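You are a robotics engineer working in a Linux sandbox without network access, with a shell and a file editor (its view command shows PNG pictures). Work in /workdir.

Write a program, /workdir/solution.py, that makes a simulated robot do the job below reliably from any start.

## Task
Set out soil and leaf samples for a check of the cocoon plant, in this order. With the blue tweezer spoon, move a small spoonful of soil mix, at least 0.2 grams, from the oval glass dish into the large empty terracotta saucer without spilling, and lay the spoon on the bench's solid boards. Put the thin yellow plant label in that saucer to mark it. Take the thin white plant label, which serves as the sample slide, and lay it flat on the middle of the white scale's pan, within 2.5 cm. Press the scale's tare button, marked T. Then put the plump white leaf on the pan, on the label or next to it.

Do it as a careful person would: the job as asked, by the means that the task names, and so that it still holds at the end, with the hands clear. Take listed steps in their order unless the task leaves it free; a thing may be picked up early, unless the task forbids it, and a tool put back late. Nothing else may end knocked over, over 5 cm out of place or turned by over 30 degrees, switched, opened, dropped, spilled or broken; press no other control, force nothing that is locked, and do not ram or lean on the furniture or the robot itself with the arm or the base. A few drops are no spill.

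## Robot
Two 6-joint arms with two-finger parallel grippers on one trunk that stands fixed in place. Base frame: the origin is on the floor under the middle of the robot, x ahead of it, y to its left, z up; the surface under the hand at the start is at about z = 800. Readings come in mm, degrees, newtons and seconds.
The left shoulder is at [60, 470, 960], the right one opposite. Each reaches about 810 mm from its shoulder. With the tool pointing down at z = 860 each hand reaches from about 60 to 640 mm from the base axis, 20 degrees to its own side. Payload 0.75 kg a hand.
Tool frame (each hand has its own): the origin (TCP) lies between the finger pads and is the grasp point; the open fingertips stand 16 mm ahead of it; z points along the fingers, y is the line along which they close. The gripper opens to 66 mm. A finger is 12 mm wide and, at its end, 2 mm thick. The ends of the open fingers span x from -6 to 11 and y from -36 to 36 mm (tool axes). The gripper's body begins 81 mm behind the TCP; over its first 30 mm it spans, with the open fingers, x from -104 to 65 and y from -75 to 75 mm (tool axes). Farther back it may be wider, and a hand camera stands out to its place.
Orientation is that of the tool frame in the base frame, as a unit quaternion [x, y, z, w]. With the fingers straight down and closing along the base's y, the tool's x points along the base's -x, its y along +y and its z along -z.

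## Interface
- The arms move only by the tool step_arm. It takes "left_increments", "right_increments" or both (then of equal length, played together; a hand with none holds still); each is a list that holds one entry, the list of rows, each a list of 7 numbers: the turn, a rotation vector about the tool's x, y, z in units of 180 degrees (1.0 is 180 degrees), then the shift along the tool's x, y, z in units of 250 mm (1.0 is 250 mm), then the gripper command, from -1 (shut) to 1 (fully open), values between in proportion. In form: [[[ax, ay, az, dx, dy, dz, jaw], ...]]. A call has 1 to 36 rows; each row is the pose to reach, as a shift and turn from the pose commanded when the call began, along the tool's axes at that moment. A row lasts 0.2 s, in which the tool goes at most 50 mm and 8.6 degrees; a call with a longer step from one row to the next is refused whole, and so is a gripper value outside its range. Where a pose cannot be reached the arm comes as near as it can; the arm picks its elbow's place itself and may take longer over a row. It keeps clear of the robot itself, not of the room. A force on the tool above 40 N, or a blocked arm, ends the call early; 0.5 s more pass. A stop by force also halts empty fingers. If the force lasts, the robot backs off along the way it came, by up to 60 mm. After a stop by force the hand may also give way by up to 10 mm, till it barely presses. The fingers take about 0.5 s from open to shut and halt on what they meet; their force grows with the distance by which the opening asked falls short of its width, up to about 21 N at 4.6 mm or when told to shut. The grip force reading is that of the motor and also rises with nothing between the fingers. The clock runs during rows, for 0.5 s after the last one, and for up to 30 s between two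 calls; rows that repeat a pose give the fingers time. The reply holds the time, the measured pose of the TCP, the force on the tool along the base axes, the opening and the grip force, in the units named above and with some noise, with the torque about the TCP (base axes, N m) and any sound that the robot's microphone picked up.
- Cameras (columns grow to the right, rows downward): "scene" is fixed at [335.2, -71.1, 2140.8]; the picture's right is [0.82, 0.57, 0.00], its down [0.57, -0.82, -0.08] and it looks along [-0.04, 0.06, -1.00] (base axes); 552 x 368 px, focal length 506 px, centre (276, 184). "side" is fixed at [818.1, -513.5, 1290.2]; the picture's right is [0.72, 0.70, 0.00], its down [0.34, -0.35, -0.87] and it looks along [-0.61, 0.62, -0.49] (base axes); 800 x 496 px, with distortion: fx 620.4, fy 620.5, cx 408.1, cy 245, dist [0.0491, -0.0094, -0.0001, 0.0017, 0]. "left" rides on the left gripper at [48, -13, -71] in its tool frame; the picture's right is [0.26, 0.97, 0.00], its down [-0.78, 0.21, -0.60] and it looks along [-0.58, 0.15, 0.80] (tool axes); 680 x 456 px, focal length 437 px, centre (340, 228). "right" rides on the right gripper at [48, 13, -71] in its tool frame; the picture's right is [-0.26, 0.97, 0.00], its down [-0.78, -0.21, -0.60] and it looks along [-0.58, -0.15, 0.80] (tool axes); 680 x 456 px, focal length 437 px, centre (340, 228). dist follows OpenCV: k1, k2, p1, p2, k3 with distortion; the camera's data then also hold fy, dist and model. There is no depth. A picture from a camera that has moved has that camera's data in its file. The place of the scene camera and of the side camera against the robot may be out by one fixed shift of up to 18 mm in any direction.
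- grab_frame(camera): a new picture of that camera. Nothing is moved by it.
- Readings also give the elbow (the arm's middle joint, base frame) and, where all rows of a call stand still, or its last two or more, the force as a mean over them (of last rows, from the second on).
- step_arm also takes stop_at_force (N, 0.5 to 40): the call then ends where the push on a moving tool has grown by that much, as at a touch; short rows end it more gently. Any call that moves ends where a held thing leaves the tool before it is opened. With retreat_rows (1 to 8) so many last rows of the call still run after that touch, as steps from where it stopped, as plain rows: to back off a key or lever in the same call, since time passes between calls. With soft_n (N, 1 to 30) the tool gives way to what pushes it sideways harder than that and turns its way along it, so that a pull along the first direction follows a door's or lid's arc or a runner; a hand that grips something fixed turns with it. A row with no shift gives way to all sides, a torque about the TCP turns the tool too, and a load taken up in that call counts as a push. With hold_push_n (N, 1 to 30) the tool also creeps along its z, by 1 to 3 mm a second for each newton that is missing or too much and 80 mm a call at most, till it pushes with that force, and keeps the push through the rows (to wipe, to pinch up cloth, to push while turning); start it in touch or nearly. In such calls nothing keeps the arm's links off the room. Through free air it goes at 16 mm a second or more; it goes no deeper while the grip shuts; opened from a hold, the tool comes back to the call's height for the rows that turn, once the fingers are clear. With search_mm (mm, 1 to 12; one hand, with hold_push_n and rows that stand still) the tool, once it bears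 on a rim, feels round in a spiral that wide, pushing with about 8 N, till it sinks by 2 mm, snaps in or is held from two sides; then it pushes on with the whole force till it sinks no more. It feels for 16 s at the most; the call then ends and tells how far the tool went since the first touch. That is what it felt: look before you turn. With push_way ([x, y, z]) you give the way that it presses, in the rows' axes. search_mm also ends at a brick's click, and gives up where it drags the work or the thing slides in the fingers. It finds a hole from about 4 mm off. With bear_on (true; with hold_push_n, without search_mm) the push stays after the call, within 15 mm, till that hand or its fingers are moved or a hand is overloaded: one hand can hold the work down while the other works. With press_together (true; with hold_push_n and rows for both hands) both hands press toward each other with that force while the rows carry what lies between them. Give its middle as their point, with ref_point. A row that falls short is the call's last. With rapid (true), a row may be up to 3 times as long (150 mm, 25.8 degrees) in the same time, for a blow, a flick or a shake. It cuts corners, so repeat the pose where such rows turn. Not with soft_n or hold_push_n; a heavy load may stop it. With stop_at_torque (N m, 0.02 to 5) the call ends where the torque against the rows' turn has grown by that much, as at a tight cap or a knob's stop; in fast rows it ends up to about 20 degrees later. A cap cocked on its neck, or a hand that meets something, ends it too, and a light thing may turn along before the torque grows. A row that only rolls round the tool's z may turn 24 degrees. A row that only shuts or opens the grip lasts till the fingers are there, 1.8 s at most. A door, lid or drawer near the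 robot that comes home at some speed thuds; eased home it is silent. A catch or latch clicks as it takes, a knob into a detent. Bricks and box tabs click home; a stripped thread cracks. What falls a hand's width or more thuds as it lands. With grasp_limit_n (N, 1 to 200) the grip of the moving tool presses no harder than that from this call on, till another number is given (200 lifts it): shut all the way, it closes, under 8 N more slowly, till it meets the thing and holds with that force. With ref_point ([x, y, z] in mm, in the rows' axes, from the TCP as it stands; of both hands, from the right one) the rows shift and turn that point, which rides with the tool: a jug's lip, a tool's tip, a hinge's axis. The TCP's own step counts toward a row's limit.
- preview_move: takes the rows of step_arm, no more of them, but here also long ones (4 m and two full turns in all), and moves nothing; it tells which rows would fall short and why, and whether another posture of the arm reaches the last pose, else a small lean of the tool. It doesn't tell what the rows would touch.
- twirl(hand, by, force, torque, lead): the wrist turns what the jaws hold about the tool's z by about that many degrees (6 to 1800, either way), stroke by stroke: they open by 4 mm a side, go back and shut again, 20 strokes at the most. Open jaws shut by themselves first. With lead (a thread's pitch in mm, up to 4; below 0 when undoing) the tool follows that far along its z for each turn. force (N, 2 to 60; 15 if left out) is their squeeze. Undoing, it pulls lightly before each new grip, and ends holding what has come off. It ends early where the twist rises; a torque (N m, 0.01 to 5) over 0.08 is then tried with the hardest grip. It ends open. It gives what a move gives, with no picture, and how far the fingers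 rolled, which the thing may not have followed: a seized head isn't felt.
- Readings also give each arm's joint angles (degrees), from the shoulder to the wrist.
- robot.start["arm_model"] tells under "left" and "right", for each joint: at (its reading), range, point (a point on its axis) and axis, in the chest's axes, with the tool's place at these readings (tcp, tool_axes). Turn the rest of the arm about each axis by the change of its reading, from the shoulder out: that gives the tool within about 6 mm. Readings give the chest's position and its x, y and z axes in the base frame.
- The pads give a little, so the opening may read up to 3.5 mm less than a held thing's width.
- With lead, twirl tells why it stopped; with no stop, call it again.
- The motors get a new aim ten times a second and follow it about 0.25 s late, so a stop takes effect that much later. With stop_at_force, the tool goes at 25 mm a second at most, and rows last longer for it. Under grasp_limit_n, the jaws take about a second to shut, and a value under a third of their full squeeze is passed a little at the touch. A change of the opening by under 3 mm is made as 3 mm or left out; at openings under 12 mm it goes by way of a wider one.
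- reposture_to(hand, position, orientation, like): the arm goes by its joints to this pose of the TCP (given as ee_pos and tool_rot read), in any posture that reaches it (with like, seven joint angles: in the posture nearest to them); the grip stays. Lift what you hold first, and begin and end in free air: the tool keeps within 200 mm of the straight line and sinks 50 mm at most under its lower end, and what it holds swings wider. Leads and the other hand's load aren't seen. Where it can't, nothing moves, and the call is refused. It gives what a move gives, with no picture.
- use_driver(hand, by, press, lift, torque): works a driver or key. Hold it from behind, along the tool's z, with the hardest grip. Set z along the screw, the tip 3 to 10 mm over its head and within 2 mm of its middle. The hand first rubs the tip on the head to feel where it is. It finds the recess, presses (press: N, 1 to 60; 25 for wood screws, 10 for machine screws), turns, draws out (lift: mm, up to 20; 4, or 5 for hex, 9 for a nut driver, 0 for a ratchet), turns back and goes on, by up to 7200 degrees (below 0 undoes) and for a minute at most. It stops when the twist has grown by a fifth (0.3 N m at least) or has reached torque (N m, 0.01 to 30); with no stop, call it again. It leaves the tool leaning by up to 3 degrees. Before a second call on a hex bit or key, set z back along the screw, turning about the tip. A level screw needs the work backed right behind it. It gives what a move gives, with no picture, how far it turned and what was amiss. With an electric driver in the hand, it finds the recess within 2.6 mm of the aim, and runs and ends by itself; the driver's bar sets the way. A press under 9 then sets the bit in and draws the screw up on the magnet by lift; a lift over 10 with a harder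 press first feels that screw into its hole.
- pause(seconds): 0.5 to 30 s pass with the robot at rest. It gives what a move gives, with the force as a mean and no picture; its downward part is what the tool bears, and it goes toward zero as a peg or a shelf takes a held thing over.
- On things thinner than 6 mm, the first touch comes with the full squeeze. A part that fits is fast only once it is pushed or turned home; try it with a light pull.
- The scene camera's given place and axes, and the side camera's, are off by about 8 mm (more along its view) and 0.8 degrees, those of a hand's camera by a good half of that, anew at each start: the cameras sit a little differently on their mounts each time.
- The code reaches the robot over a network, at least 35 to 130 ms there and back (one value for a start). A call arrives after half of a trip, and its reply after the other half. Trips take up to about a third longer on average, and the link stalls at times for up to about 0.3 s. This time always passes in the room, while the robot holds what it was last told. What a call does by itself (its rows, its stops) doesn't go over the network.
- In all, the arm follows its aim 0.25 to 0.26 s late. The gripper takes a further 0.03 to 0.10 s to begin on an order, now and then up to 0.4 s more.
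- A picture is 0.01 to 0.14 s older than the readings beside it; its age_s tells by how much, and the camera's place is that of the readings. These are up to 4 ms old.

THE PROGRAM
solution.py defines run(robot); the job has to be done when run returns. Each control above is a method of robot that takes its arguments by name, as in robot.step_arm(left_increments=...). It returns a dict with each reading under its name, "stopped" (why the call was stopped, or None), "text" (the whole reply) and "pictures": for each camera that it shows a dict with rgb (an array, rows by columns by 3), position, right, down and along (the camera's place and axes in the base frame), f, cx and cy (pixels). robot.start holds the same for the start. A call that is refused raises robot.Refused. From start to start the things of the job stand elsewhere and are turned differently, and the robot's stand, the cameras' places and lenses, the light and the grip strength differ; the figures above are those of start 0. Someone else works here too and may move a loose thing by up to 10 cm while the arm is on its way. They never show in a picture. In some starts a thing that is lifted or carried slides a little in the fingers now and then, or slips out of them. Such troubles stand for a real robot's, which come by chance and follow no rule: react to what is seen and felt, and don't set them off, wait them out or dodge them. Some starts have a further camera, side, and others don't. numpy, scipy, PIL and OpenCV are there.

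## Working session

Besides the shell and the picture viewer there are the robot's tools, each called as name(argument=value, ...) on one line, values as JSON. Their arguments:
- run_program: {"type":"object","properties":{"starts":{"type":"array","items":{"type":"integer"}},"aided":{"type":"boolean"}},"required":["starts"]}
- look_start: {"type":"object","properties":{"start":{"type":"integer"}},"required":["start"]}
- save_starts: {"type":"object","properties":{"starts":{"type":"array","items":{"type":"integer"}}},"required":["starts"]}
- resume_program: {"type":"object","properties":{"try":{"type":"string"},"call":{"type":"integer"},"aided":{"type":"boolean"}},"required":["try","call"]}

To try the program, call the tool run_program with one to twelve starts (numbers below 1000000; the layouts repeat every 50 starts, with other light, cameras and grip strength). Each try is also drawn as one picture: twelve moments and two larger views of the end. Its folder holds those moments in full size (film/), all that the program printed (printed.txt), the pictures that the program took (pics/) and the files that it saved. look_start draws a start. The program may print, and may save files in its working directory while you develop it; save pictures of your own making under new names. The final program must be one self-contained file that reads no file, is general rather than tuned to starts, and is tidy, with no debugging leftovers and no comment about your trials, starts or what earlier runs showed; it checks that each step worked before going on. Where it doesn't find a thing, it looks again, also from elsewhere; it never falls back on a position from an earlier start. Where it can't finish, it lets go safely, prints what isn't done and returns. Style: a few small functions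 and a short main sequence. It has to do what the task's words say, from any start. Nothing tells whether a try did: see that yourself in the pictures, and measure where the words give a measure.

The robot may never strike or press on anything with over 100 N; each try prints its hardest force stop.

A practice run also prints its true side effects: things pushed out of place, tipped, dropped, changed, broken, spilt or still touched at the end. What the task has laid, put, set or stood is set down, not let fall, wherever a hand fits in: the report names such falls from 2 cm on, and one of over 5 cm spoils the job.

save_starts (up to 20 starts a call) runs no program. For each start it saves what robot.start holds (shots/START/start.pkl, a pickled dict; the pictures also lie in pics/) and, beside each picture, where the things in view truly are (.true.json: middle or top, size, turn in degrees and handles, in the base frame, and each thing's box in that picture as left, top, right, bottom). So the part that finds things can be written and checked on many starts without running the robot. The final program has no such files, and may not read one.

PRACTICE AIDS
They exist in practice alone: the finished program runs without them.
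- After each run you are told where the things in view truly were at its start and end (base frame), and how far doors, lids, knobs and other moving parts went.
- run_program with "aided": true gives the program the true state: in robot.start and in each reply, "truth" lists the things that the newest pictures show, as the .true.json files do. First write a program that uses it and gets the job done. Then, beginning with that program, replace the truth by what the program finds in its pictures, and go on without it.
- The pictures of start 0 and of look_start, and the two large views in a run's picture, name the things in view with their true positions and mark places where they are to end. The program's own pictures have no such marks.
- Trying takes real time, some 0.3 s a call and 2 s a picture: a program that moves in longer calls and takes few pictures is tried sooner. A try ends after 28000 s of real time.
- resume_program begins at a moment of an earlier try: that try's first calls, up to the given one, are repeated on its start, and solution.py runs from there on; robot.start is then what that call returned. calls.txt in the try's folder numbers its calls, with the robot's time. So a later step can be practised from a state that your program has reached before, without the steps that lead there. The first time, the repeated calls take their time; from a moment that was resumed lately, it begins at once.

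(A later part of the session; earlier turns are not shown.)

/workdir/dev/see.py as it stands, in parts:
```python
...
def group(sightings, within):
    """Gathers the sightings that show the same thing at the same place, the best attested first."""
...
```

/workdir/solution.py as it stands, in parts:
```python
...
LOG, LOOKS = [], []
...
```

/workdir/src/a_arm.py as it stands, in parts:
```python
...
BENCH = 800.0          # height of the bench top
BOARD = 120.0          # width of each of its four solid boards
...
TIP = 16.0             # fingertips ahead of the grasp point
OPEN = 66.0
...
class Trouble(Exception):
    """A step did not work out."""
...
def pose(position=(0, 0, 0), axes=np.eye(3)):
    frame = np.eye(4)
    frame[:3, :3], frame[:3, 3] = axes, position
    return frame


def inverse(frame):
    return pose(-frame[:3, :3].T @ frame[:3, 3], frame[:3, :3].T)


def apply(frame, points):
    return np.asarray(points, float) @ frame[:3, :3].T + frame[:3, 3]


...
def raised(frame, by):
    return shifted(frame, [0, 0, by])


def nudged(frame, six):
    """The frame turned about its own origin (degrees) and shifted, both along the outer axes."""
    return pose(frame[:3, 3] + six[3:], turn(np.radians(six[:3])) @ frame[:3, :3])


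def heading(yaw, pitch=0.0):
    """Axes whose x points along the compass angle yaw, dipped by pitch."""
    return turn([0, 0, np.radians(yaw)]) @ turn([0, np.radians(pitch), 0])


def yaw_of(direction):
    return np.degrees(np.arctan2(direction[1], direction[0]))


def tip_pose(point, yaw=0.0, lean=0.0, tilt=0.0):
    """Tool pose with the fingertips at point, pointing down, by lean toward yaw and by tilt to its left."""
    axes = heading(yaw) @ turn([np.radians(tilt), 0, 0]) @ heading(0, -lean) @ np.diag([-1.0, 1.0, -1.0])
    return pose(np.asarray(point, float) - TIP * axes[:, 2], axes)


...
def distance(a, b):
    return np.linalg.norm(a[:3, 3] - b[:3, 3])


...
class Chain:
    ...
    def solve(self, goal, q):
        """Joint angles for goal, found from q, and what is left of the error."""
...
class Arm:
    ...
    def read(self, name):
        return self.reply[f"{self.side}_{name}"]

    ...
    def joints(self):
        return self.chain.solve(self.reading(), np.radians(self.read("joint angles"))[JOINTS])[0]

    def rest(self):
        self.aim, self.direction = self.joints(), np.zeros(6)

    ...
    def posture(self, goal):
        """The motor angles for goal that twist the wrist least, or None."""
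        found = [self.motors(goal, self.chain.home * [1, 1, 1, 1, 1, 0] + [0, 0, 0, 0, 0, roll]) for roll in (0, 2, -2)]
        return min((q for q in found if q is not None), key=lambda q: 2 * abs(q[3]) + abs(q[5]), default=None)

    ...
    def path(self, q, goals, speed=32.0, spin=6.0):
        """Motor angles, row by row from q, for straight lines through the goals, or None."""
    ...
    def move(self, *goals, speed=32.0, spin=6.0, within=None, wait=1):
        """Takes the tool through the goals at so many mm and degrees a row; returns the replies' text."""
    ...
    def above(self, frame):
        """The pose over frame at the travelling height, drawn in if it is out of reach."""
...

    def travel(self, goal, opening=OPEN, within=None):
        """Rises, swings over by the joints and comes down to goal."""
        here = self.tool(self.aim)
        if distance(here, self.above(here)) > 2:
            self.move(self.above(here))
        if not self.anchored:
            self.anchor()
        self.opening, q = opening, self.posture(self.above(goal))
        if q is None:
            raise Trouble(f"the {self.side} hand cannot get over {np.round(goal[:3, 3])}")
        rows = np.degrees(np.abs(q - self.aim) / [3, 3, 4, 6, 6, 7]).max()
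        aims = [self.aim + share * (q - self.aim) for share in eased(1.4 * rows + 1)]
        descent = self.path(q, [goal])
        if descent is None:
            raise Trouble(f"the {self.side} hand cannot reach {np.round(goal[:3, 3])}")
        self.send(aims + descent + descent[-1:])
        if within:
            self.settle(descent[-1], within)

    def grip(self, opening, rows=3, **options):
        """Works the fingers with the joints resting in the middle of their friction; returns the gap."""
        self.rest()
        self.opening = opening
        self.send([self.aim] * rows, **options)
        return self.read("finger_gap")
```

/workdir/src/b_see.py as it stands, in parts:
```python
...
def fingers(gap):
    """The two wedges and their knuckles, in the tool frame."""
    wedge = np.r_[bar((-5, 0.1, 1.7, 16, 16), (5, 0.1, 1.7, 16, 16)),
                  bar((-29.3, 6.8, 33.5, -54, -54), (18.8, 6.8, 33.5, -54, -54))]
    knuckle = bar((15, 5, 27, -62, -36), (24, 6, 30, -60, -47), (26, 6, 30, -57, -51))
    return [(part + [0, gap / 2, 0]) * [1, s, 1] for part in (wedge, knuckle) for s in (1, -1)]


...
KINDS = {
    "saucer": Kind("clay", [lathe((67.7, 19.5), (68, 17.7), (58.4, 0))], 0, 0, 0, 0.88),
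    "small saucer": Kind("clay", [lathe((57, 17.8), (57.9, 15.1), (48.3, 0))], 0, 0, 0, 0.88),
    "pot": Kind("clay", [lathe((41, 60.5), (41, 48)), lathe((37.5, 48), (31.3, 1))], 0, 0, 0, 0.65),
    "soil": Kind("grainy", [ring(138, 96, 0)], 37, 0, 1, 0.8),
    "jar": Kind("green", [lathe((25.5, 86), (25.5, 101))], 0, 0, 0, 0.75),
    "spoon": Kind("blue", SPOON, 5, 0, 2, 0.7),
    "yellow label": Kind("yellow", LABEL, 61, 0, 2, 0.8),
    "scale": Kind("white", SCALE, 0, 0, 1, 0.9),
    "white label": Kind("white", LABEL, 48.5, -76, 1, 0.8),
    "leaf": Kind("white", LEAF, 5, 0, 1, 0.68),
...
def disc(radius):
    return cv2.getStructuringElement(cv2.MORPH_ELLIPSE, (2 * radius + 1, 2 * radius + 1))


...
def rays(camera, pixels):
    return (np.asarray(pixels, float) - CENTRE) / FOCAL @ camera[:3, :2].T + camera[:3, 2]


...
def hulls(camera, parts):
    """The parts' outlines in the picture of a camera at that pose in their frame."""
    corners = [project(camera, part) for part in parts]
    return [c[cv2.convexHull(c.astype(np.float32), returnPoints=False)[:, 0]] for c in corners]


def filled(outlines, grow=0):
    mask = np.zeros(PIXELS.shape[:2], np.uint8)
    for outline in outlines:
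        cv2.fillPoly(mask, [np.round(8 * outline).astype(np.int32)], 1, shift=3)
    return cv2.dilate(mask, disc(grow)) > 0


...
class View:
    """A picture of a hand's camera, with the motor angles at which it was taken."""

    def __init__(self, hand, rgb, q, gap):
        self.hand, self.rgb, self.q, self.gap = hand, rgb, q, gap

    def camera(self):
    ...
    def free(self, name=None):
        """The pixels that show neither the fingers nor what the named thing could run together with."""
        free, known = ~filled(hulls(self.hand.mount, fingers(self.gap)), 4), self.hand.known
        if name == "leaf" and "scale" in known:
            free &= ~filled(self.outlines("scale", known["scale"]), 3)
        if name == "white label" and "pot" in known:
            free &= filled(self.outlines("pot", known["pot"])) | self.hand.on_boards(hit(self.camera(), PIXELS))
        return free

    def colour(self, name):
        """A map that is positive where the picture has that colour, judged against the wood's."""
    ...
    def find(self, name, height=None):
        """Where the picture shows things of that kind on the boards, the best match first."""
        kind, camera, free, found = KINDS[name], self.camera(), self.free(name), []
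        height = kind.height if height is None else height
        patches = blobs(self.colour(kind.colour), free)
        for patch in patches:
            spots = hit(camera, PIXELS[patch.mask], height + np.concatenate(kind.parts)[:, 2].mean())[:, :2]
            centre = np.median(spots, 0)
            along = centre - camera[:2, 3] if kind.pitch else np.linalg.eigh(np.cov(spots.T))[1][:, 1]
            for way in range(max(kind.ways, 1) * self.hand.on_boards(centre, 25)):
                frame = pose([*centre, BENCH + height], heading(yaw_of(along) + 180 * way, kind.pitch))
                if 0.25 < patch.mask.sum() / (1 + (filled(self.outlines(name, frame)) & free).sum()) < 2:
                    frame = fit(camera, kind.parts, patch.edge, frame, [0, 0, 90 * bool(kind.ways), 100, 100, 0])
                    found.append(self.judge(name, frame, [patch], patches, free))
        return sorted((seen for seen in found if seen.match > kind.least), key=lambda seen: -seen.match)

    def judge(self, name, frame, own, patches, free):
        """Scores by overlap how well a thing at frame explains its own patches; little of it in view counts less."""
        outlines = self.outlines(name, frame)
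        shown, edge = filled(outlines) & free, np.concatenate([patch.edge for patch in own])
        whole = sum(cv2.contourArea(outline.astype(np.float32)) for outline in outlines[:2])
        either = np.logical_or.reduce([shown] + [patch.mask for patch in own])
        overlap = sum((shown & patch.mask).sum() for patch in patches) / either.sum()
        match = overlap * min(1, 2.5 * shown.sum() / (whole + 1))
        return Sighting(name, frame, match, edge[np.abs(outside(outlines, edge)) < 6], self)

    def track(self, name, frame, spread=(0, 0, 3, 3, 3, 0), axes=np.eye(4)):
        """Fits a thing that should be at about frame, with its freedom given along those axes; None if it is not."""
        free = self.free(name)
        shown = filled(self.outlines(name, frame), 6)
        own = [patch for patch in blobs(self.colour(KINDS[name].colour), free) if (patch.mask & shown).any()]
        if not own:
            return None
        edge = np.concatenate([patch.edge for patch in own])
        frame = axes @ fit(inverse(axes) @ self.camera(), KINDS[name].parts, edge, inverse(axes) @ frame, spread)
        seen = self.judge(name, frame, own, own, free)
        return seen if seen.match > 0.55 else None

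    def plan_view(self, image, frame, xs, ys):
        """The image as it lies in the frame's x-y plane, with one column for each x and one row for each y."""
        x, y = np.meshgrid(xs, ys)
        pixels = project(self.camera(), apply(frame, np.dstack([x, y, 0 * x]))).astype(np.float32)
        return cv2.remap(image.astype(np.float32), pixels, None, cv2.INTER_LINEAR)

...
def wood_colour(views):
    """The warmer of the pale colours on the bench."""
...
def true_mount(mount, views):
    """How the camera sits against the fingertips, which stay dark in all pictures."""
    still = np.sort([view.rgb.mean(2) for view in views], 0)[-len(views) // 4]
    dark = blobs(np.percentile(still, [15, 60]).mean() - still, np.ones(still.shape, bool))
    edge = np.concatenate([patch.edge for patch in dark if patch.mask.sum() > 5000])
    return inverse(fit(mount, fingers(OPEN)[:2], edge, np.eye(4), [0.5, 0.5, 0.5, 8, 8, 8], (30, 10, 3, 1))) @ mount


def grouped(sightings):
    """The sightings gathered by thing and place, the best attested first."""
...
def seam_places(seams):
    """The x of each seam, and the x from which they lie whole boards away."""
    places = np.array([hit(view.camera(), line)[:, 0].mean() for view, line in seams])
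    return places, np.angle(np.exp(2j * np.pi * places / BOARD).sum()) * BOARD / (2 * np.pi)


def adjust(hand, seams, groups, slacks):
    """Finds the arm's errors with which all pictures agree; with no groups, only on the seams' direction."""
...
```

View /workdir/view/m.png

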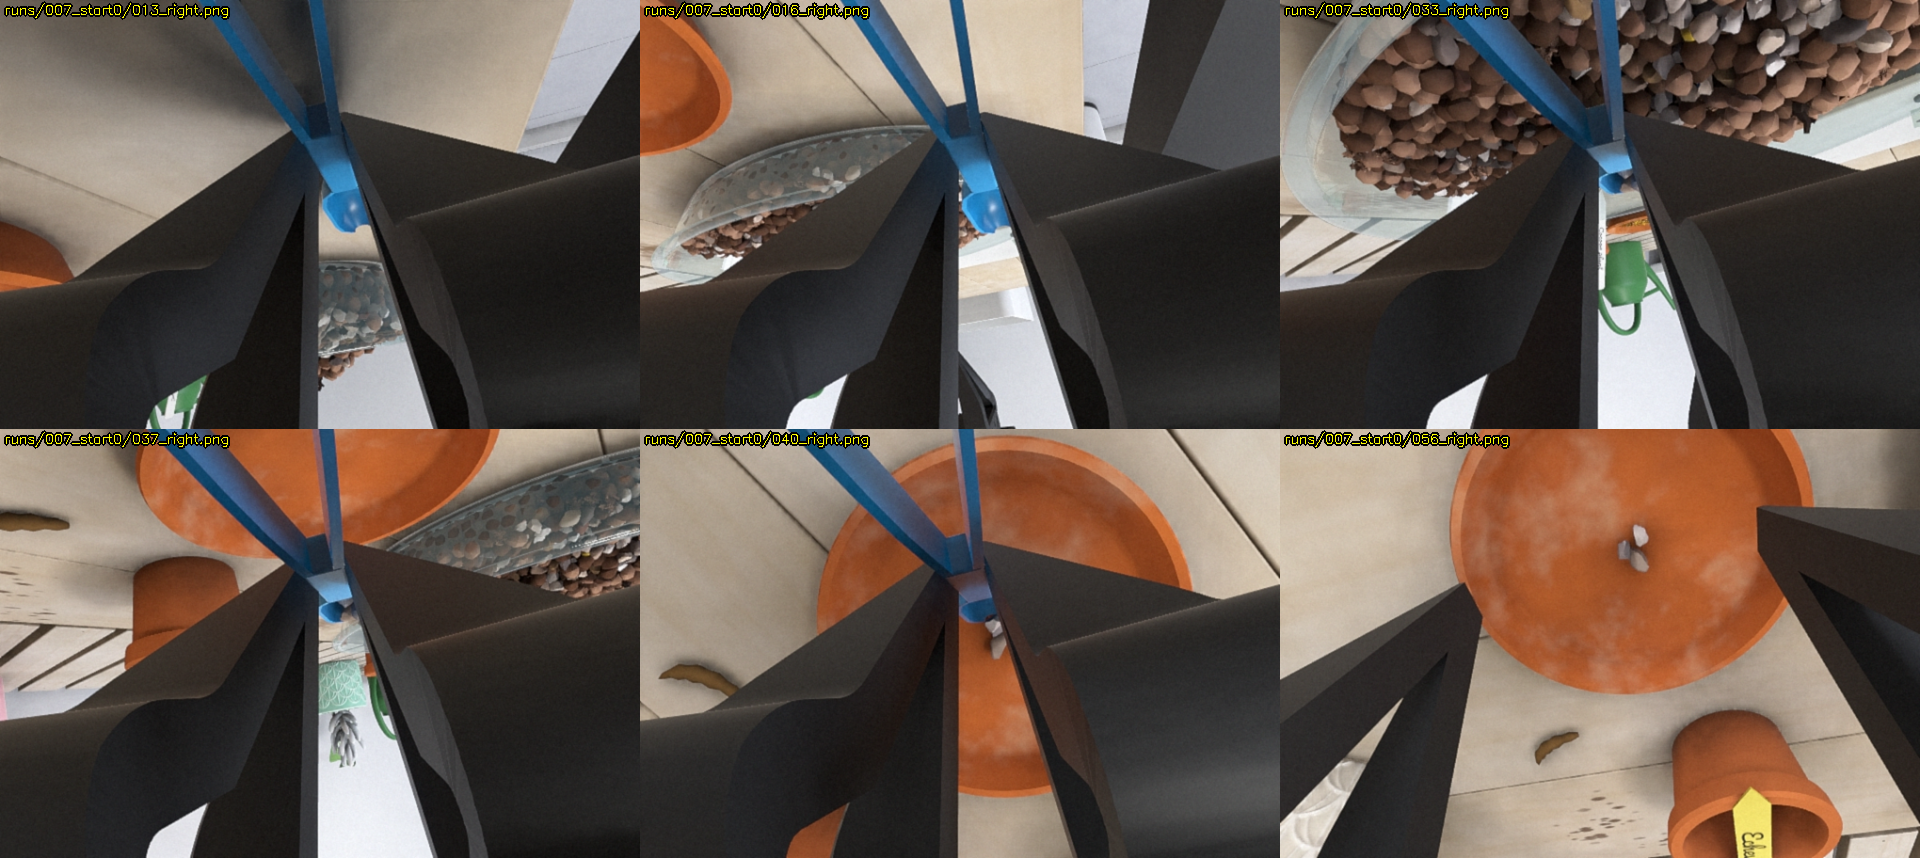

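```bash
cd /workdir && python3 - <<'EOF'
import re
p='src/b_see.py'; s=open(p).read()
s=s.replace('''    def __init__(self, hand, rgb, q, gap):
        self.hand, self.rgb, self.q, self.gap = hand, rgb, q, gap
''','''    def __init__(self, hand, rgb, q, gap):
        self.hand, self.rgb, self.q, self.gap, self.held = hand, rgb, q, gap, hand.held
''')
s=s.replace('''        if name == "leaf" and "scale" in known:
''','''        if self.held and self.held.name != name:
            free &= ~filled(hulls(self.held.tool @ self.hand.mount, KINDS[self.held.name].parts), 10)
        if name == "leaf" and "scale" in known:
''')
s=s.replace('''                    found.append(self.judge(name, frame, [patch], patches, free))
''','''                    found.append(self.judge(name, frame, [patch], patches, free, 0.4))
''')
s=s.replace('''    def judge(self, name, frame, own, patches, free):
        """Scores by overlap how well a thing at frame explains its own patches; little of it in view counts less."""''','''    def judge(self, name, frame, own, patches, free, share):
        """Scores by overlap how well a thing at frame explains its own patches, less if under that share is in view."""''')
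s=s.replace("min(1, 2.5 * shown.sum() / (whole + 1))","min(1, shown.sum() / (share * whole + 1))")
s=s.replace("seen = self.judge(name, frame, own, own, free)","seen = self.judge(name, frame, own, own, free, 0.1)")
open(p,'w').write(s)
p='src/a_arm.py'; s=open(p).read()
s=s.replace('''    def travel(self, goal, opening=OPEN, within=None):''','''    def travel(self, goal, opening, within=None):''')
open(p,'w').write(s)
EOF
cat > src/c_hand.py <<'EOF'


# ---------------------------------------------------------------- one arm with its camera

# Views of an arm's half of the bench: x, distance from the middle, camera range, inward yaw and lean.
SURVEY = [(400, 260, 380, 0, -10), (320, 270, 340, 40, -10), (400, 30, 380, 50, 5), (560, 200, 360, 20, 20),
          (450, 250, 300, 80, 20), (330, 280, 300, 110, 10), (450, 330, 330, 45, -8), (570, 330, 330, -25, 10),
          (600, 220, 290, 0, 28), (430, 250, 280, -35, -10)]
# What a hand has to keep clear of: half length, half width, rounding and height.
BLOCKS = {"saucer": (0, 0, 68, 20), "small saucer": (0, 0, 58, 18), "pot": (0, 0, 42, 62), "jar": (0, 0, 32, 103),
          "soil": (48, 0, 115, 53), "scale": (90, 65, 20, 19)}
# How things are held: the squeeze, and the least and the greatest gap that the fingers then read.
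GRIPS = {"spoon": (200, 4, 11), "yellow label": (5, 13, 18), "white label": (5, 13, 18), "leaf": (3, 6, 24)}

Held = namedtuple("Held", "name tool origin")     # the tool in the thing's frame; the frame it was taken from
Way = namedtuple("Way", "cost poses opening")     # one way to do something: tool poses to go through


def hand_points(gap):
    """Points along the fingers and under the gripper's body and camera, in the tool frame."""
    edges = [np.linspace(wedge[:8:2], wedge[8::2], 9).reshape(-1, 3) for wedge in fingers(gap)[:2]]
    body = list(product(np.linspace(-104, 65, 7), np.linspace(-75, 75, 6), [-81]))
    return np.concatenate(edges + [body, list(product((30, 62), (-35, 0, 35), [-65]))])


def hover(tool):
    """The pose from which the fingers come down to tool."""
    return raised(tool @ pose([0, 0, -25]), 15)


class Hand(Arm):
    """An arm with what its camera has shown of the bench and what its fingers hold."""

    def __init__(self, robot, side, landmarks, others):
        super().__init__(robot, side)
        self.landmarks, self.names = landmarks, landmarks + others
        self.wood = self.front = self.held = None
        self.known, self.guesses = {}, []

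    def on_boards(self, points, margin=0):
        return np.abs(points[..., 0] - self.front - 2 * BOARD) < 2 * BOARD + margin

    def outward(self, frame):
        return yaw_of(frame[:3, 3] - self.chain.shoulder)

    def go(self, goal, opening=OPEN, within=None):
        """Goes to goal over everything on the boards; a held thing goes in straight lines."""
        if not self.held:
            return self.travel(goal, opening, within)
        self.move(self.above(self.tool(self.aim)), self.above(goal), goal, speed=22, within=within)
        self.check_grip()

    def park(self):
        self.go(tip_pose([300, 380 * self.sign, 1060]))

    def look(self):
        rgb = self.robot.grab_frame(camera=self.side)["pictures"][self.side]["rgb"]
        return View(self, rgb, self.joints(), self.read("finger_gap"))

    def view_pose(self, point, reach, axes, row=140):
        """The pose with those axes from which the camera shows point at that range, in that row of its picture."""
        ray = rays(pose(axes=axes) @ self.mount, [340, row])
        return pose(point - axes @ self.mount[:3, 3] - reach * ray / np.linalg.norm(ray), axes)

    def look_at(self, frame, reach):
        """A picture of the place; a held spoon stays as it is turned."""
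        if self.held and self.held.name == "spoon":
            choices = [self.tool(self.aim)]
        else:
            choices = [tip_pose([0, 0, 0], self.outward(frame), lean) for lean in (0, 15, 30, 45)]
        for choice in choices:
            goal = self.view_pose(frame[:3, 3], reach, choice[:3, :3], 90 if self.held else 140)
            if self.posture(goal) is not None:
                break
        self.go(goal)
        return self.look()

    def survey(self):
        """Looks over this half of the bench; the first time, that also calibrates the arm."""
        views = []
        for x, y, reach, yaw, lean in SURVEY:
            axes = tip_pose([0, 0, 0], -self.sign * yaw, lean)[:3, :3]
            self.go(self.view_pose(np.array([x, self.sign * y, BENCH]), reach, axes))
            views.append(self.look())
        if self.front is None:
            self.calibrate(views)
        self.guesses = [group[0] for group in grouped(self.sight(views, self.names))]
        self.known.update({seen.name: seen.frame for seen in reversed(self.guesses)})

    def sight(self, views, names):
        """What the views show of those kinds; a patch counts for the kind that explains it best."""
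        found = []
        for view in views:
            rivals = sorted((seen for name in names for seen in view.find(name)), key=lambda seen: -seen.match)
            found += [seen for k, seen in enumerate(rivals)
                      if not any(np.ptp([seen.edge.mean(0), rival.edge.mean(0)], 0).max() < 25
                                 and KINDS[seen.name].colour == KINDS[rival.name].colour for rival in rivals[:k])]
        return [seen for seen in found if seen.name != "pot" or self.sign * seen.frame[1, 3] > 0]

    def calibrate(self, views):
        self.wood = wood_colour(views)
        self.mount = true_mount(self.mount, views)
        seams = [(view, line) for view in views for line in view.seams()]
        if len(seams) < 6:
            raise Trouble("too few board seams are in view")
        adjust(self, seams, [], (8, 2))
        for slacks in ((8, 2), (1, 0.5), None):
            places, origin = seam_places(seams)
            self.front = 185 + (origin - 185) % BOARD
            seams = [seam for seam, x in zip(seams, places) if x < self.front + 3.6 * BOARD]
            if slacks:
                groups = grouped([seen for seen in self.sight(views, self.landmarks) if seen.match > 0.85])
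                adjust(self, seams, [group for group in groups if len(group) > 1], slacks)

    def find_near(self, name, frame, reach):
        """The thing's pose, from a picture that is centred on it, or None if it is nowhere near frame."""
        for factor in (1, 1.7, 1, 1):
            found = [seen.frame for seen in self.look_at(frame, reach * factor).find(name)
                     if distance(seen.frame, frame) < 150]
            if found and factor == 1 and distance(found[0], frame) < 25:
                return found[0]
            if not found and factor > 1:
                break
            frame = found[0] if found else frame
        return None

    def locate(self, name):
        """Looks at the thing afresh, and searches for it if it is not where it was last seen."""
        reach = 190 + 1.1 * np.ptp(np.concatenate(KINDS[name].parts)[:, 1])
        for search in range(3):
            if search and not self.held:
                self.survey()
            places = [self.known[name]] if name in self.known else []
            places += [seen.frame for seen in self.guesses if seen.name == name][1:3]
            for place in places:
                frame = self.find_near(name, place, reach)
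                if frame is not None:
                    self.known[name] = frame
                    return frame
        raise Trouble(f"the {name} was not found")

    def room(self, points):
        """How far the points stay from the things on the boards and from whatever stands behind those."""
        spare = [np.maximum(self.front + 4 * BOARD + 10 - points[:, 0], points[:, 2] - BENCH - 170)]
        for name in BLOCKS.keys() & self.known.keys():
            *half, rounding, height = BLOCKS[name]
            local = apply(inverse(self.known[name]), points)[:, :2]
            beside = np.linalg.norm(np.maximum(np.abs(local) - half, 0), axis=1) - rounding
            spare.append(np.maximum(beside, points[:, 2] - BENCH - height))
        return np.min(spare, 0)

    def reaches(self, poses):
        """Whether the arm gets through the poses without coming near its wrist's dead point."""
        over = self.above(poses[0])
        q = self.aim if self.held else self.posture(over)
        aims = None if q is None else self.path(q, [over, *poses], 60, 15)
        return aims is not None and np.abs(np.array(aims)[:, 4]).min() > np.radians(12)

    def choose(self, ways):
        """The way that the arm can go at the least cost, a lack of room counting as cost."""
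        def cost(way):
            points = np.concatenate([apply(frame, hand_points(way.opening)) for frame in way.poses])
            points = points[points[:, 2] > BENCH + 22] if self.held else points
            lack = max(0, 12 - self.room(points).min())
            return way.cost + 0.2 * lack + 0.05 * lack ** 2

        for way in sorted(ways, key=cost):
            if self.reaches(way.poses):
                return way
        raise Trouble(f"the {self.side} arm has no way to get there")

    def approach(self, name, ways):
        """Goes to the start of the best of ways(the thing's pose) and checks the thing from there; gives the rest."""
        for _ in range(3):
            frame = self.known[name]
            way = self.choose(ways(frame))
            self.go(way.poses[0], way.opening, within=2)
            view = self.look()
            seen = view.track(name, frame)
            if seen and distance(seen.frame, frame) < 10:
                self.known[name] = seen.frame
                return [seen.frame @ inverse(frame) @ later for later in way.poses[1:]]
            self.locate(name)
        raise Trouble(f"the {name} is not where it was seen")

    def check_grip(self):
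        name = self.held.name
        if not GRIPS[name][1] < self.read("finger_gap") < GRIPS[name][2]:
            raise Trouble(f"the {name} is not between the fingers")

    def take(self, name, grasps):
        """Picks the thing up in the best of the ways that grasps(its pose) offers."""
        self.locate(name)
        grasp, = self.approach(name, grasps)
        self.move(grasp, speed=8, within=1)
        self.grip(0, 8, grasp_limit_n=GRIPS[name][0])
        self.held = Held(name, inverse(self.known[name]) @ self.tool(), self.known[name])
        self.check_grip()
        self.move(hover(grasp), speed=10)
        self.check_grip()

    def setting(self, cost, frame):
        """The way that sets the held thing down at frame."""
        tool = frame @ self.held.tool
        return Way(cost, [raised(tool, 40), tool], GRIPS[self.held.name][2] + 10)

    def set_down(self, tool):
        """Lowers the hand to that pose, lets go and rises."""
        self.move(tool, speed=6, within=1)
        self.check_grip()
        self.grip(self.read("finger_gap") + 12, 4)
        self.held = None
        self.move(hover(tool), speed=10)

    def recover(self):
        """Puts back what the fingers still hold, and leaves them open and clear of everything."""
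        if self.held and self.read("finger_gap") > 3:
            tool = raised(self.held.origin @ self.held.tool, 1)
            self.move(self.above(self.tool(self.aim)), self.above(tool), hover(tool), tool, speed=15)
        self.held = None
        self.grip(max(26, self.read("finger_gap")), 4)
        self.move(self.above(self.tool(self.aim)), speed=15)
EOF
cat > src/d_job.py <<'EOF'


# ---------------------------------------------------------------- the job

LIP = pose([-71, 0, 0])       # the spoon's frame as seen from the lip of its bowl
FLOOR = 5.0                   # height of the saucer's floor
# The lip's way through the soil and down into the saucer: distance along the heading, height and pitch.
SCOOP = [(-30, 90, 15), (-30, 65, 35), (-15, 45, 35), (0, 30, 35), (20, 30, 25), (26, 45, 10), (28, 75, -4)]
POUR = [(10, 75, -4), (15, 30, 0), (20, 19, 12), (24, 12, 55)]


def wrapped(degrees):
    return (degrees + 180) % 360 - 180


def grasp_way(cost, tool, opening):
    return Way(cost, [hover(tool), tool], opening)


def spoon_grasps(frame):
    """By the neck, with the fingers leaning toward the bowl so that it can be dipped."""
    return [grasp_way(abs(lean - 25) / 10, tip_pose(apply(frame, [10, 0, -1.5]), yaw_of(frame[:3, 0]), lean), 26)
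            for lean in (25, 35, 15, 5)]


def spoon_way(hand, cost, point, yaw, course):
    """The way in which the held spoon's lip follows a course that starts from point on the bench."""
    base = pose([*point[:2], BENCH], heading(yaw))
    return Way(cost, [base @ pose([along, 0, z], heading(0, pitch)) @ LIP @ hand.held.tool
                      for along, z, pitch in course], 8)


def granules(view, saucer):
    """Points, one for each square mm, where the saucer's floor is covered by something grey or dark."""
    floor, span = raised(saucer, FLOOR + 3), np.arange(-56, 56.1, 0.5)
    x, y = np.meshgrid(span, span)
    red = np.log(view.rgb[..., 0] + 10.0)
    dark = cv2.morphologyEx(view.plan_view(red, floor, span, span), cv2.MORPH_BLACKHAT, disc(20)) > 0.35
    grey = view.plan_view(view.colour("clay"), floor, span, span) < -0.1
    covered = (dark | grey) & (view.plan_view(view.free(), floor, span, span) > 0.99) & (np.hypot(x, y) < 54)
    covered = cv2.morphologyEx(covered.astype(np.uint8), cv2.MORPH_OPEN, disc(3)) > 0
    return apply(floor, np.c_[x[covered], y[covered], 0 * x[covered]])[::4]


def soil_in_saucer(hand):
    """Where soil lies in the saucer, seen from straight above it."""
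    saucer = hand.known["saucer"]
    yaw = yaw_of(hand.tool()[:3, 1]) - 90 if hand.held else hand.outward(saucer)
    hand.go(hand.view_pose(saucer[:3, 3], 290, tip_pose([0, 0, 0], yaw, -10)[:3, :3], 90))
    view = hand.look()
    seen = view.track("saucer", saucer)
    if seen is None:
        raise Trouble("the saucer is not where it was")
    hand.known["saucer"] = seen.frame
    return granules(view, seen.frame)


def move_soil(hand):
    hand.locate("saucer")
    hand.locate("soil")
    hand.take("spoon", spoon_grasps)
    for _ in range(3):
        def dips(soil):
            return [spoon_way(hand, abs(yaw - 90) / 30, soil[:3, 3], yaw, SCOOP) for yaw in range(0, 180, 15)]

        way = hand.choose(dips(hand.known["soil"]))
        hand.go(way.poses[0], within=2)
        hand.move(*way.poses[1:], speed=6, spin=3)
        hand.check_grip()
        pour = hand.approach("saucer", lambda saucer: [
            spoon_way(hand, abs(yaw - 90) / 30, saucer[:3, 3], yaw, POUR) for yaw in range(0, 180, 15)])
        hand.move(*pour, speed=7, spin=3.5, wait=5)
        if len(soil_in_saucer(hand)) > 60:
            return
    raise Trouble("too little soil has reached the saucer")


def spoon_points():
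    return np.concatenate([np.linspace([-73, y, 0], [71, y, 0], 8) for y in (-10, 10)])


def lay_spoon(hand):
    """Lays the spoon as near to its old place as leaves all of it on the boards and free of other things."""
    if not hand.held:
        hand.take("spoon", spoon_grasps)
    ways = []
    for swing, dx, dy in product(range(-60, 61, 20), range(0, 61, 15), range(-60, 31, 15)):
        frame = nudged(hand.held.origin, [0, 0, swing, dx, dy, 0])
        frame = pose([*frame[:2, 3], BENCH + 6], heading(yaw_of(frame[:3, 0])))
        points = apply(frame, spoon_points())
        if hand.on_boards(points, -12).all() and hand.room(points).min() > 12:
            ways.append(hand.setting(abs(swing) / 20 + np.hypot(dx, dy) / 15, frame))
    over, tool = hand.choose(ways).poses
    hand.known["spoon"] = tool @ inverse(hand.held.tool)
    hand.go(over)
    hand.set_down(tool)
    if not hand.on_boards(apply(hand.locate("spoon"), spoon_points())).all():
        raise Trouble("the spoon does not lie on the boards")


def mark_saucer(hand):
    def grasps(frame):
        return [grasp_way(abs(wrapped(yaw - hand.outward(frame))) / 90 + abs(lean - 15) / 10,
                          tip_pose(apply(frame, [0, 0, -3.5]), yaw, lean), 30)
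                for yaw in yaw_of(frame[:3, 0]) + np.array([0, 180]) for lean in (15, 25, 5)]

    def places(saucer):
        ways = []
        for swing, aside in product(range(-90, 91, 15), (0, 8, -8)):
            frame = pose([*saucer[:2, 3], BENCH + FLOOR + 7], heading(yaw_of(hand.held.origin[:3, 0]) + swing))
            frame = frame @ pose([0, aside, 0])
            x, y, _ = np.abs(apply(inverse(frame), apply(saucer, soil))).T
            ways.append(hand.setting(abs(swing) / 60 + abs(aside) / 16 + np.sum(y < np.where(x < 12, 20, 10)) / 15, frame))
        return ways

    hand.locate("saucer")
    soil = apply(inverse(hand.known["saucer"]), soil_in_saucer(hand))
    hand.take("yellow label", grasps)
    hand.set_down(*hand.approach("saucer", places))
    found = hand.look_at(hand.known["saucer"], 260).find("yellow label", FLOOR + 2)
    if not found or distance(found[0].frame, hand.known["saucer"]) > 30:
        raise Trouble("the yellow label does not lie in the saucer")


def pan_of(hand, scale):
    """The frame of the pan's middle, with x pointing away from the scale's button."""
    away = apply(inverse(scale), hand.known["button"][:3, 3])[0] < 0
    return scale @ pose(axes=heading(0 if away else 180)) @ pose([18, 0, 17.8])


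def marks_on_pan(hand):
    """The pan's frame, and a map in half mm of how much darker than its surroundings each spot of it is."""
    pan = pan_of(hand, hand.known["scale"])
    view, span = hand.look_at(pan, 260), np.arange(-62, 62.1, 0.5)
    grey = view.plan_view(view.grey(), pan, span, span)
    free = view.plan_view(view.free(), pan, span, span) > 0.99
    return cv2.morphologyEx(np.where(free, grey, np.median(grey[free])), cv2.MORPH_BLACKHAT, disc(25))


def lay_slide(hand):
    def grasps(frame):
        return [grasp_way(abs(lean - 60) / 5, tip_pose(apply(frame, [38, 0, -4]), yaw_of(frame[:3, 0]), lean), 32)
                for lean in (60, 50, 70)]

    def places(scale):
        centre = pan_of(hand, scale)[:3, 3] + [0, 0, 7]
        return [hand.setting(abs(swing) / 30, pose(centre, heading(yaw_of(hand.held.origin[:3, 0]) + swing)))
                for swing in range(-90, 91, 15)]

    hand.locate("button")
    hand.locate("scale")
    hand.take("white label", grasps)
    hand.set_down(*hand.approach("scale", places))
    writing = np.argwhere(marks_on_pan(hand) > 0.5)[:, ::-1] / 2 - 62
    if len(writing) < 80 or np.linalg.norm(writing.mean(0)) > 35:
        raise Trouble("the white label does not lie on the middle of the pan")


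def press_tare(hand):
    def presses(button):
        tools = [(abs(swing) / 45, tip_pose(apply(button, [0, 0, 20.5]), hand.outward(button) + swing))
                 for swing in (0, 45, -45)]
        return [Way(cost, [raised(tool, 25), tool], 20) for cost, tool in tools]

    hand.locate("button")
    tool, = hand.approach("button", presses)
    hand.grip(0, 4, grasp_limit_n=200)
    hand.move(raised(tool, 5), speed=8, within=1)
    clicked = any("click" in hand.move(raised(tool, -depth), speed=3) for depth in (3, 6, 9, 13, 17))
    hand.move(raised(tool, 30), speed=10)
    if not clicked:
        raise Trouble("the tare button did not click")


def add_leaf(hand):
    def grasps(frame):
        for flip, twist, lean, tilt in product((0, 180), (0, 20, -20, 40, -40), (10, -5, 25, -25, 40), (0, 10, -10, 20, -20)):
            yaw = yaw_of(frame[:3, 0]) + flip + twist
            tool = tip_pose(frame[:3, 3], yaw, lean, tilt)
            tool = raised(tool, BENCH + 1 - apply(tool, hand_points(12))[:, 2].min())
            cost = abs(twist) / 10 + abs(lean - 10) / 20 + abs(tilt) / 5 + abs(wrapped(yaw - hand.outward(frame))) / 90
            yield grasp_way(cost, tool, 24 + 0.3 * abs(twist))

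    def places(scale):
        pan = pan_of(hand, scale)
        return [hand.setting(abs(wrapped(yaw_of((frame @ hand.held.tool)[:3, 1]) - 90 - hand.outward(pan))) / 90, frame)
                for frame in (pan @ pose([0, 19, 6.5], heading(flip)) for flip in (0, 180))]

    before = marks_on_pan(hand)
    hand.take("leaf", grasps)
    hand.set_down(*hand.approach("scale", places))
    new = marks_on_pan(hand) - cv2.dilate(before, disc(5))
    if np.sum(new > 0.08) < 300:
        raise Trouble("the leaf does not lie on the pan")


def attempt(hand, step):
    """Tries a step a few times, letting go safely after each failure; tells whether it worked."""
    for _ in range(4):
        try:
            if hand.front is None:
                hand.survey()
            step(hand)
            return True
        except Trouble as trouble:
            print(f"{step.__name__}: {trouble}")
            hand.recover()
    return False


def run(robot):
    right = Hand(robot, "right", ["saucer", "pot"], ["soil", "spoon", "yellow label"])
    left = Hand(robot, "left", ["scale", "button", "small saucer"], ["pot", "jar", "soil", "white label", "leaf"])
    steps = [(right, move_soil), (right, lay_spoon), (right, mark_saucer),
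             (left, lay_slide), (left, press_tare), (left, add_leaf)]
    working = left
    for number, (hand, step) in enumerate(steps):
        if hand is not working:
            working.park()
            working = hand
        if not attempt(hand, step):
            print("Not done:", ", ".join(step.__name__ for _, step in steps[number:]))
            break
    else:
        print("All done.")
    working.park()
EOF
cat > dev/hook.py <<'EOF'


# ======================= DEV ONLY: logging against the truth
import pickle, time, traceback, os
_T = {}; _LOOKS = []; _LOG = []; _T0 = time.process_time()
_NAMES = {"spoon": "tweezer spoon", "saucer": "pot saucer", "soil": "oval glass dish", "scale": "kitchen scale", "leaf": "cocoon plant leaf",
          "button": "kitchen scale tare button", "small saucer": "fertiliser saucer"}
def _note(truth):
    for t in truth or []:
        if "centre" not in t: continue
        n = t["name"]
        if n == "plant label": n = "white label" if t["centre"][1] > 20 else "yellow label"
        if n == "little terracotta pot": n = "potL" if t["centre"][1] > 20 else "potR"
        _T[n] = t
def _tr(name, side="right"):
    if name == "pot": name = "potL" if side == "left" else "potR"
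    return _T.get(_NAMES.get(name, name))
def _f(frame): return "(%.1f %.1f %.1f | %.0f %.0f)" % (*frame[:3, 3], yaw_of(frame[:3, 0]), -np.degrees(np.arcsin(frame[2, 0])))
def _ts(name, side):
    t = _tr(name, side)
    return "" if t is None else "true %s y%s t%s" % (t["centre"], t.get("yaw"), t.get("tilt"))
def _say(*a): print("[%d %.0fs]" % (_N[0], _N[1]), *a)
_N = [0, 0]
class _Spy:
    def __init__(s, r): s.r = r; s.start = r.start; s.Refused = r.Refused; _note(r.start.get("truth"))
    def __getattr__(s, k):
        f = getattr(s.r, k)
        def g(**kw):
            out = f(**kw); _N[0] += 1; _N[1] = out.get("time", _N[1]); _note(out.get("truth"))
            if "heard" in out.get("text", ""): _say([l for l in out["text"].split("\n") if "heard" in l])
            if out.get("stopped"): _say("STOP", out["stopped"])
            return out
        return g
def _wrap(cls, name, after):
    f = getattr(cls, name)
    def g(self, *a, **k):
        out = f(self, *a, **k); after(self, out, *a, **k); return out
    setattr(cls, name, g)
def _look(h, v):
    _LOOKS.append(dict(n=_N[0], side=h.side, q=v.q, gap=v.gap, held=None if h.held is None else tuple(h.held), truth=dict(_T), known=dict(h.known),
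                       errors=h.errors.copy(), mount=h.mount.copy(), wood=h.wood, front=h.front, by=[f.name for f in traceback.extract_stack()[-7:-2]]))
_wrap(Hand, "look", _look)
_wrap(Hand, "survey", lambda h, o: _say("survey", h.side, "front %.1f" % h.front, "cpu %.0f" % (time.process_time() - _T0), "; ".join("%s %.2f %.0f,%.0f" % (s.name, s.match, *s.frame[:2, 3]) for s in h.guesses)))
_wrap(Hand, "locate", lambda h, o, n: _say("locate", n, _f(o), _ts(n, h.side)))
_wrap(Hand, "choose", lambda h, o, w: _say("  way cost %.1f room %.0f" % (o.cost, h.room(np.concatenate([apply(f, hand_points(o.opening)) for f in o.poses])).min()), "z axis", np.round(o.poses[-1][:3, 2], 2)))
_wrap(View, "track", lambda v, o, n, f, *a, **k: _say("  track", n, None if o is None else "%s m%.2f d%.1f" % (_f(o.frame), o.match, distance(o.frame, f)), _ts(n, v.hand.side)))
_wrap(Arm, "grip", lambda h, o, op, *a, **k: _say("  grip", round(op), "->", o, "tip", np.round(apply(h.tool(), [0, 0, TIP]), 1)))
def _sent(h, o, aims, **k): _LOG.append((h.side, h.aim.copy(), h.direction.copy(), h.joints(), h.chain.solve(h.command, h.aim)[0], _N[0]))
_wrap(Arm, "send", _sent)
_gr = granules
def granules(v, s):
    o = _gr(v, s); _say("  granules", len(o), np.round(o.mean(0)) if len(o) else ""); return o
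_run = run
def run(robot):
    try:
        (globals().get("_test") or _run)(_Spy(robot))
    except Exception:
        traceback.print_exc(file=__import__("sys").stdout)
    finally:
        st = {k: v for k, v in robot.start.items() if k != "pictures"}
        pickle.dump((st, _LOOKS, _LOG), open("log.pkl", "wb")); _say("cpu %.0f" % (time.process_time() - _T0))
EOF
cat > build.sh <<'EOF'
#!/bin/sh
# build.sh [extra dev files]
cd /workdir; cat src/a_arm.py src/b_see.py src/c_hand.py src/d_job.py "$@" > solution.py; python3 -m py_compile solution.py && wc -l solution.py
EOF
chmod +x build.sh; ./build.sh dev/hook.py
```

```text
1150 solution.py
```

run_program(starts=[0], aided=true)

```text
start 0: the program ran to its end; ended at 111 s after 56 calls; force stops 0; side effects: blue spoon is still touched; label doesn't lie flat; picture: runs/012_start0/film.png
truly, at the start (base frame, mm): tweezer spoon middle [270.0, -167.0, 805.0], turned 85.0 degrees; oval glass dish middle [410.0, 45.0, 826.0], turned 0.0 degrees; pot saucer middle [430.0, -160.0, 810.0], turned -90.0 degrees; potting bench top [460.0, 0.0, 800.0], turned -90.0 degrees; plant label middle [570.0, -130.0, 861.0], turned 0.0 degrees; plant label middle [576.0, 220.0, 848.0], turned 0.0 degrees; kitchen scale pan top [408.0, 290.0, 818.0], turned -90.0 degrees; kitchen scale tare button middle [304.0, 235.0, 819.0], slid to -0.0 (shut 0.0, open 2.0); cocoon plant leaf middle [535.0, 279.0, 805.0], turned -129.0 degrees; sprung prong of the tweezer spoon middle [261.0, -194.0, 805.0], turned to -0.0 degrees (shut 0.0, open 15.0); kitchen scale middle [390.0, 290.0, 809.0], turned -90.0 degrees; little terracotta pot middle [570.0, -130.0, 830.0], turned -90.0 degrees; shrivelled leaf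 middle [543.0, -232.0, 803.0], turned -55.0 degrees; tool drawer middle [416.0, 0.0, 705.0], slid to 0.0 (shut 0.0, open 320.0); little terracotta pot middle [620.0, 220.0, 830.0], turned -90.0 degrees; cream glazed pot middle [575.0, -385.0, 858.0], turned -90.0 degrees
truly, at the end (base frame, mm): tweezer spoon middle [270.0, -188.0, 884.0], turned 84.0 degrees; oval glass dish middle [410.0, 45.0, 826.0], turned 0.0 degrees; pot saucer middle [430.0, -160.0, 810.0], turned -90.0 degrees; potting bench top [460.0, 0.0, 800.0], turned -90.0 degrees; plant label middle [570.0, -130.0, 861.0], turned 0.0 degrees; plant label middle [576.0, 220.0, 848.0], turned 0.0 degrees; kitchen scale pan top [408.0, 290.0, 818.0], turned -90.0 degrees; kitchen scale tare button middle [304.0, 235.0, 819.0], slid to -0.0 (shut 0.0, open 2.0); cocoon plant leaf middle [535.0, 279.0, 805.0], turned -129.0 degrees; sprung prong of the tweezer spoon middle [260.0, -215.0, 884.0], turned to -0.0 degrees (shut 0.0, open 15.0); shrivelled leaf middle [543.0, -232.0, 803.0], turned -55.0 degrees; kitchen scale middle [390.0, 290.0, 809.0], turned -90.0 degrees; tool drawer middle [416.0, 0.0, 705.0], slid to 0.0 (shut 0.0, open 320.0); little terracotta pot middle [570.0, -130.0, 830.0], turned -90.0 degrees; cream glazed pot middle [575.0, -385.0, 858.0], turned -90.0 degrees; lid middle [600.0, 555.0, 894.0], turned -90.0 degrees
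truly, parts that move: kitchen scale tare button slides from 0 (shut) to 2 (open) mm: -0 at the start, -0 to -0 on the way, -0 at the end; sprung prong of the tweezer spoon turns from 0 (shut) to 15 (open) degrees: -0 at the start, -0 to -0 on the way, -0 at the end; tool drawer slides from 0 (shut) to 320 (open) mm: 0 at the start, 0 to 0 on the way, 0 at the end; cloth drawer slides from 0 (shut) to 320 (open) mm: 0 at the start, 0 to 0 on the way, 0 at the end
p [ 274.  -154.5  805.1]
[41 87s] locate saucer (433.4 -160.7 800.0 | 110 -0) true [430.0, -160.0, 810.0] y-90.0 t0
[43 90s] locate soil (409.3 38.8 837.0 | -178 -0) true [410.0, 45.0, 826.0] y0.0 t0
[45 94s] locate spoon (274.3 -166.2 805.0 | 84 -0) true [271.0, -166.0, 805.0] y84.0 t0
[45 94s]   way cost 0.0 room 50 z axis [ 0.04  0.42 -0.91]
[48 100s]   track spoon (274.8 -165.6 805.0 | 84 -0) m0.92 d0.7 true [271.0, -166.0, 805.0] y84.0 t0
[54 109s]   grip 0 -> 7.1 tip [ 276.3 -155.7  804.2]
move_soil: the right arm has no way to get there
Traceback (most recent call last):
  File "solution.py", line 1066, in attempt
    step(hand)
    ~~~~^^^^^^
  File "solution.py", line 929, in move_soil
    way = hand.choose(dips(hand.known["soil"]))
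  File "solution.py", line 1126, in g
    out = f(self, *a, **k); after(self, out, *a, **k); return out
  File "solution.py", line 811, in choose
    raise Trouble(f"the {self.side} arm has no way to get there")
<run_path>.Trouble: the right arm has no way to get there

During handling of the above exception, another exception occurred:

Traceback (most recent call last):
  File "solution.py", line 1145, in run
    (globals().get("_test") or _run)(_Spy(robot))
    ~~~~~~~~~~~~~~~~~~~~~~~~~~~~~~~~^^^^^^^^^^^^^
  File "solution.py", line 1084, in run
    if not attempt(hand, step):
           ~~~~~~~^^^^^^^^^^^^
  File "solution.py", line 1070, in attempt
    hand.recover()
    ~~~~~~~~~~~~^^
  File "solution.py", line 860, in recover
    self.move(self.above(self.tool(self.aim)), self.above(tool), hover(tool), tool, speed=15)
    ~~~~~~~~~^^^^^^^^^^^^^^^^^^^^^^^^^^^^^^^^^^^^^^^^^^^^^^^^^^^^^^^^^^^^^^^^^^^^^^^^^^^^^^^^
  File "solution.py", line 266, in move
    heard = self.send(aims + aims[-1:] * wait)
  File "solution.py", line 1126, in g
    out = f(self, *a, **k); after(self, out, *a, **k); return out
  File "solution.py", line 241, in send
    self.reply = self.robot.step_arm(**{self.side + "_increments": [rows.tolist()]}, **options)
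                 ~~~~~~~~~~~~~~~~~~~^^^^^^^^^^^^^^^^^^^^^^^^^^^^^^^^^^^^^^^^^^^^^^^^^^^^^^^^^^^
  File "solution.py", line 1118, in g
    out = f(**kw); _N[0] += 1; _N[1] = out.get("time", _N[1]); _note(out.get("truth"))
Refused: row 1 steps farther than a row can; nothing moved
[55 111s] cpu 10
```

```bash
cd /workdir && head -c 2500 runs/012_start0/printed.txt; cat runs/012_start0/calls.txt | tr '\n' ';'; sed -n 1,200p dev/ctl.py | grep -n -A22 "def send"
```

```text
[24 42s] survey right front 223.4 cpu 8 saucer 1.00 434,-161; yellow label 0.97 576,-130; pot 0.95 574,-131; soil 0.94 413,36; spoon 0.83 273,-167; pot 0.78 431,-182; soil 0.87 367,74; pot 0.74 747,-248
[26 54s] locate saucer (433.6 -160.6 800.0 | 157 -0) true [430.0, -160.0, 810.0] y-90.0 t0
[28 57s] locate soil (409.0 39.2 837.0 | -178 -0) true [410.0, 45.0, 826.0] y0.0 t0
[30 61s] locate spoon (273.0 -167.2 805.0 | 85 -0) true [270.0, -167.0, 805.0] y85.0 t0
[30 61s]   way cost 0.0 room 50 z axis [ 0.04  0.42 -0.91]
[33 66s]   track spoon (273.3 -167.0 805.0 | 85 -0) m0.92 d0.3 true [270.0, -167.0, 805.0] y85.0 t0
[35 71s]   grip 0 -> 7.1 tip [ 274.1 -155.3  803.6]
move_soil: the right arm has no way to get there
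[38 80s]   grip 26 -> 26.0 tip [ 274.  -154.5  805.1]
[41 87s] locate saucer (433.4 -160.7 800.0 | 110 -0) true [430.0, -160.0, 810.0] y-90.0 t0
[43 90s] locate soil (409.3 38.8 837.0 | -178 -0) true [410.0, 45.0, 826.0] y0.0 t0
[45 94s] locate spoon (274.3 -166.2 805.0 | 84 -0) true [271.0, -166.0, 805.0] y84.0 t0
[45 94s]   way cost 0.0 room 50 z axis [ 0.04  0.42 -0.91]
[48 100s]   track spoon (274.8 -165.6 805.0 | 84 -0) m0.92 d0.7 true [271.0, -166.0, 805.0] y84.0 t0
[54 109s]   grip 0 -> 7.1 tip [ 276.3 -155.7  804.2]
move_soil: the right arm has no way to get there
Traceback (most recent call last):
  File "solution.py", line 1066, in attempt
    step(hand)
    ~~~~^^^^^^
  File "solution.py", line 929, in move_soil
    way = hand.choose(dips(hand.known["soil"]))
  File "solution.py", line 1126, in g
    out = f(self, *a, **k); after(self, out, *a, **k); return out
  File "solution.py", line 811, in choose
    raise Trouble(f"the {self.side} arm has no way to get there")
<run_path>.Trouble: the right arm has no way to get there

During handling of the above exception, another exception occurred:

Traceback (most recent call last):
  File "solution.py", line 1145, in run
    (globals().get("_test") or _run)(_Spy(robot))
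    ~~~~~~~~~~~~~~~~~~~~~~~~~~~~~~~~^^^^^^^^^^^^^
  File "solution.py", line 1084, in run
    if not attempt(hand, step):
           ~~~~~~~^^^^^^^^^^^^
  File "solution.py", line 1070, in attempt
    hand.recover()
    ~~~~~~~~~~~~^^
  File "solution.py", line 860, in recover
    self.move(self.above(self.tool(self.aim)), self.above(tool), hover(tool), tool, speed=15)
    ~~~~~~~~~^^^^^^^^^^^^^^^^^^^^^^^^^^^^^^^^^^^^^^^^^^^^^^^^^^^^^^^^^^^^^^^^^^^^^^^^^^^^^^^^
  File "solution.py", line 266, in move
    heard = self.send(1 0.8 s reposture_to;2 4.0 s step_arm;3 4.8 s reposture_to;4 7.6 s step_arm;5 7.7 s grab_frame;6 11.0 s step_arm;7 11.0 s grab_frame;8 14.1 s step_arm;9 14.1 s grab_frame;10 17.6 s step_arm;11 17.6 s grab_frame;12 23.3 s step_arm;13 23.4 s grab_frame;14 25.6 s step_arm;15 25.6 s grab_frame;16 30.1 s step_arm;17 30.2 s grab_frame;18 34.8 s step_arm;19 35.1 s grab_frame;20 37.9 s step_arm;21 38.1 s grab_frame;22 39.1 s step_arm;23 42.1 s step_arm;24 42.2 s grab_frame;25 54.1 s step_arm;26 54.2 s grab_frame;27 57.1 s step_arm;28 57.2 s grab_frame;29 60.9 s step_arm;30 61.0 s grab_frame;31 62.3 s step_arm;32 66.5 s step_arm;33 66.6 s grab_frame;34 68.8 s step_arm;35 71.0 s step_arm;36 73.0 s step_arm;37 78.8 s step_arm;38 80.2 s step_arm;39 83.6 s step_arm;40 87.2 s step_arm;41 87.3 s grab_frame;42 90.4 s step_arm;43 90.5 s grab_frame;44 94.2 s step_arm;45 94.3 s grab_frame;46 95.5 s step_arm;47 99.8 s step_arm;48 99.8 s grab_frame;49 102.1 s step_arm;50 103.2 s step_arm;51 104.2 s step_arm;52 105.3 s step_arm;53 106.3 s step_arm;54 108.6 s step_arm;55 110.6 s step_arm;197:    def send(self, aims, opening, **options):
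198-        """Plays one row for each set of motor angles, leading each joint by its friction."""
199-        for first in range(0, len(aims), 36):
200-            rows, last = [], self.command
```

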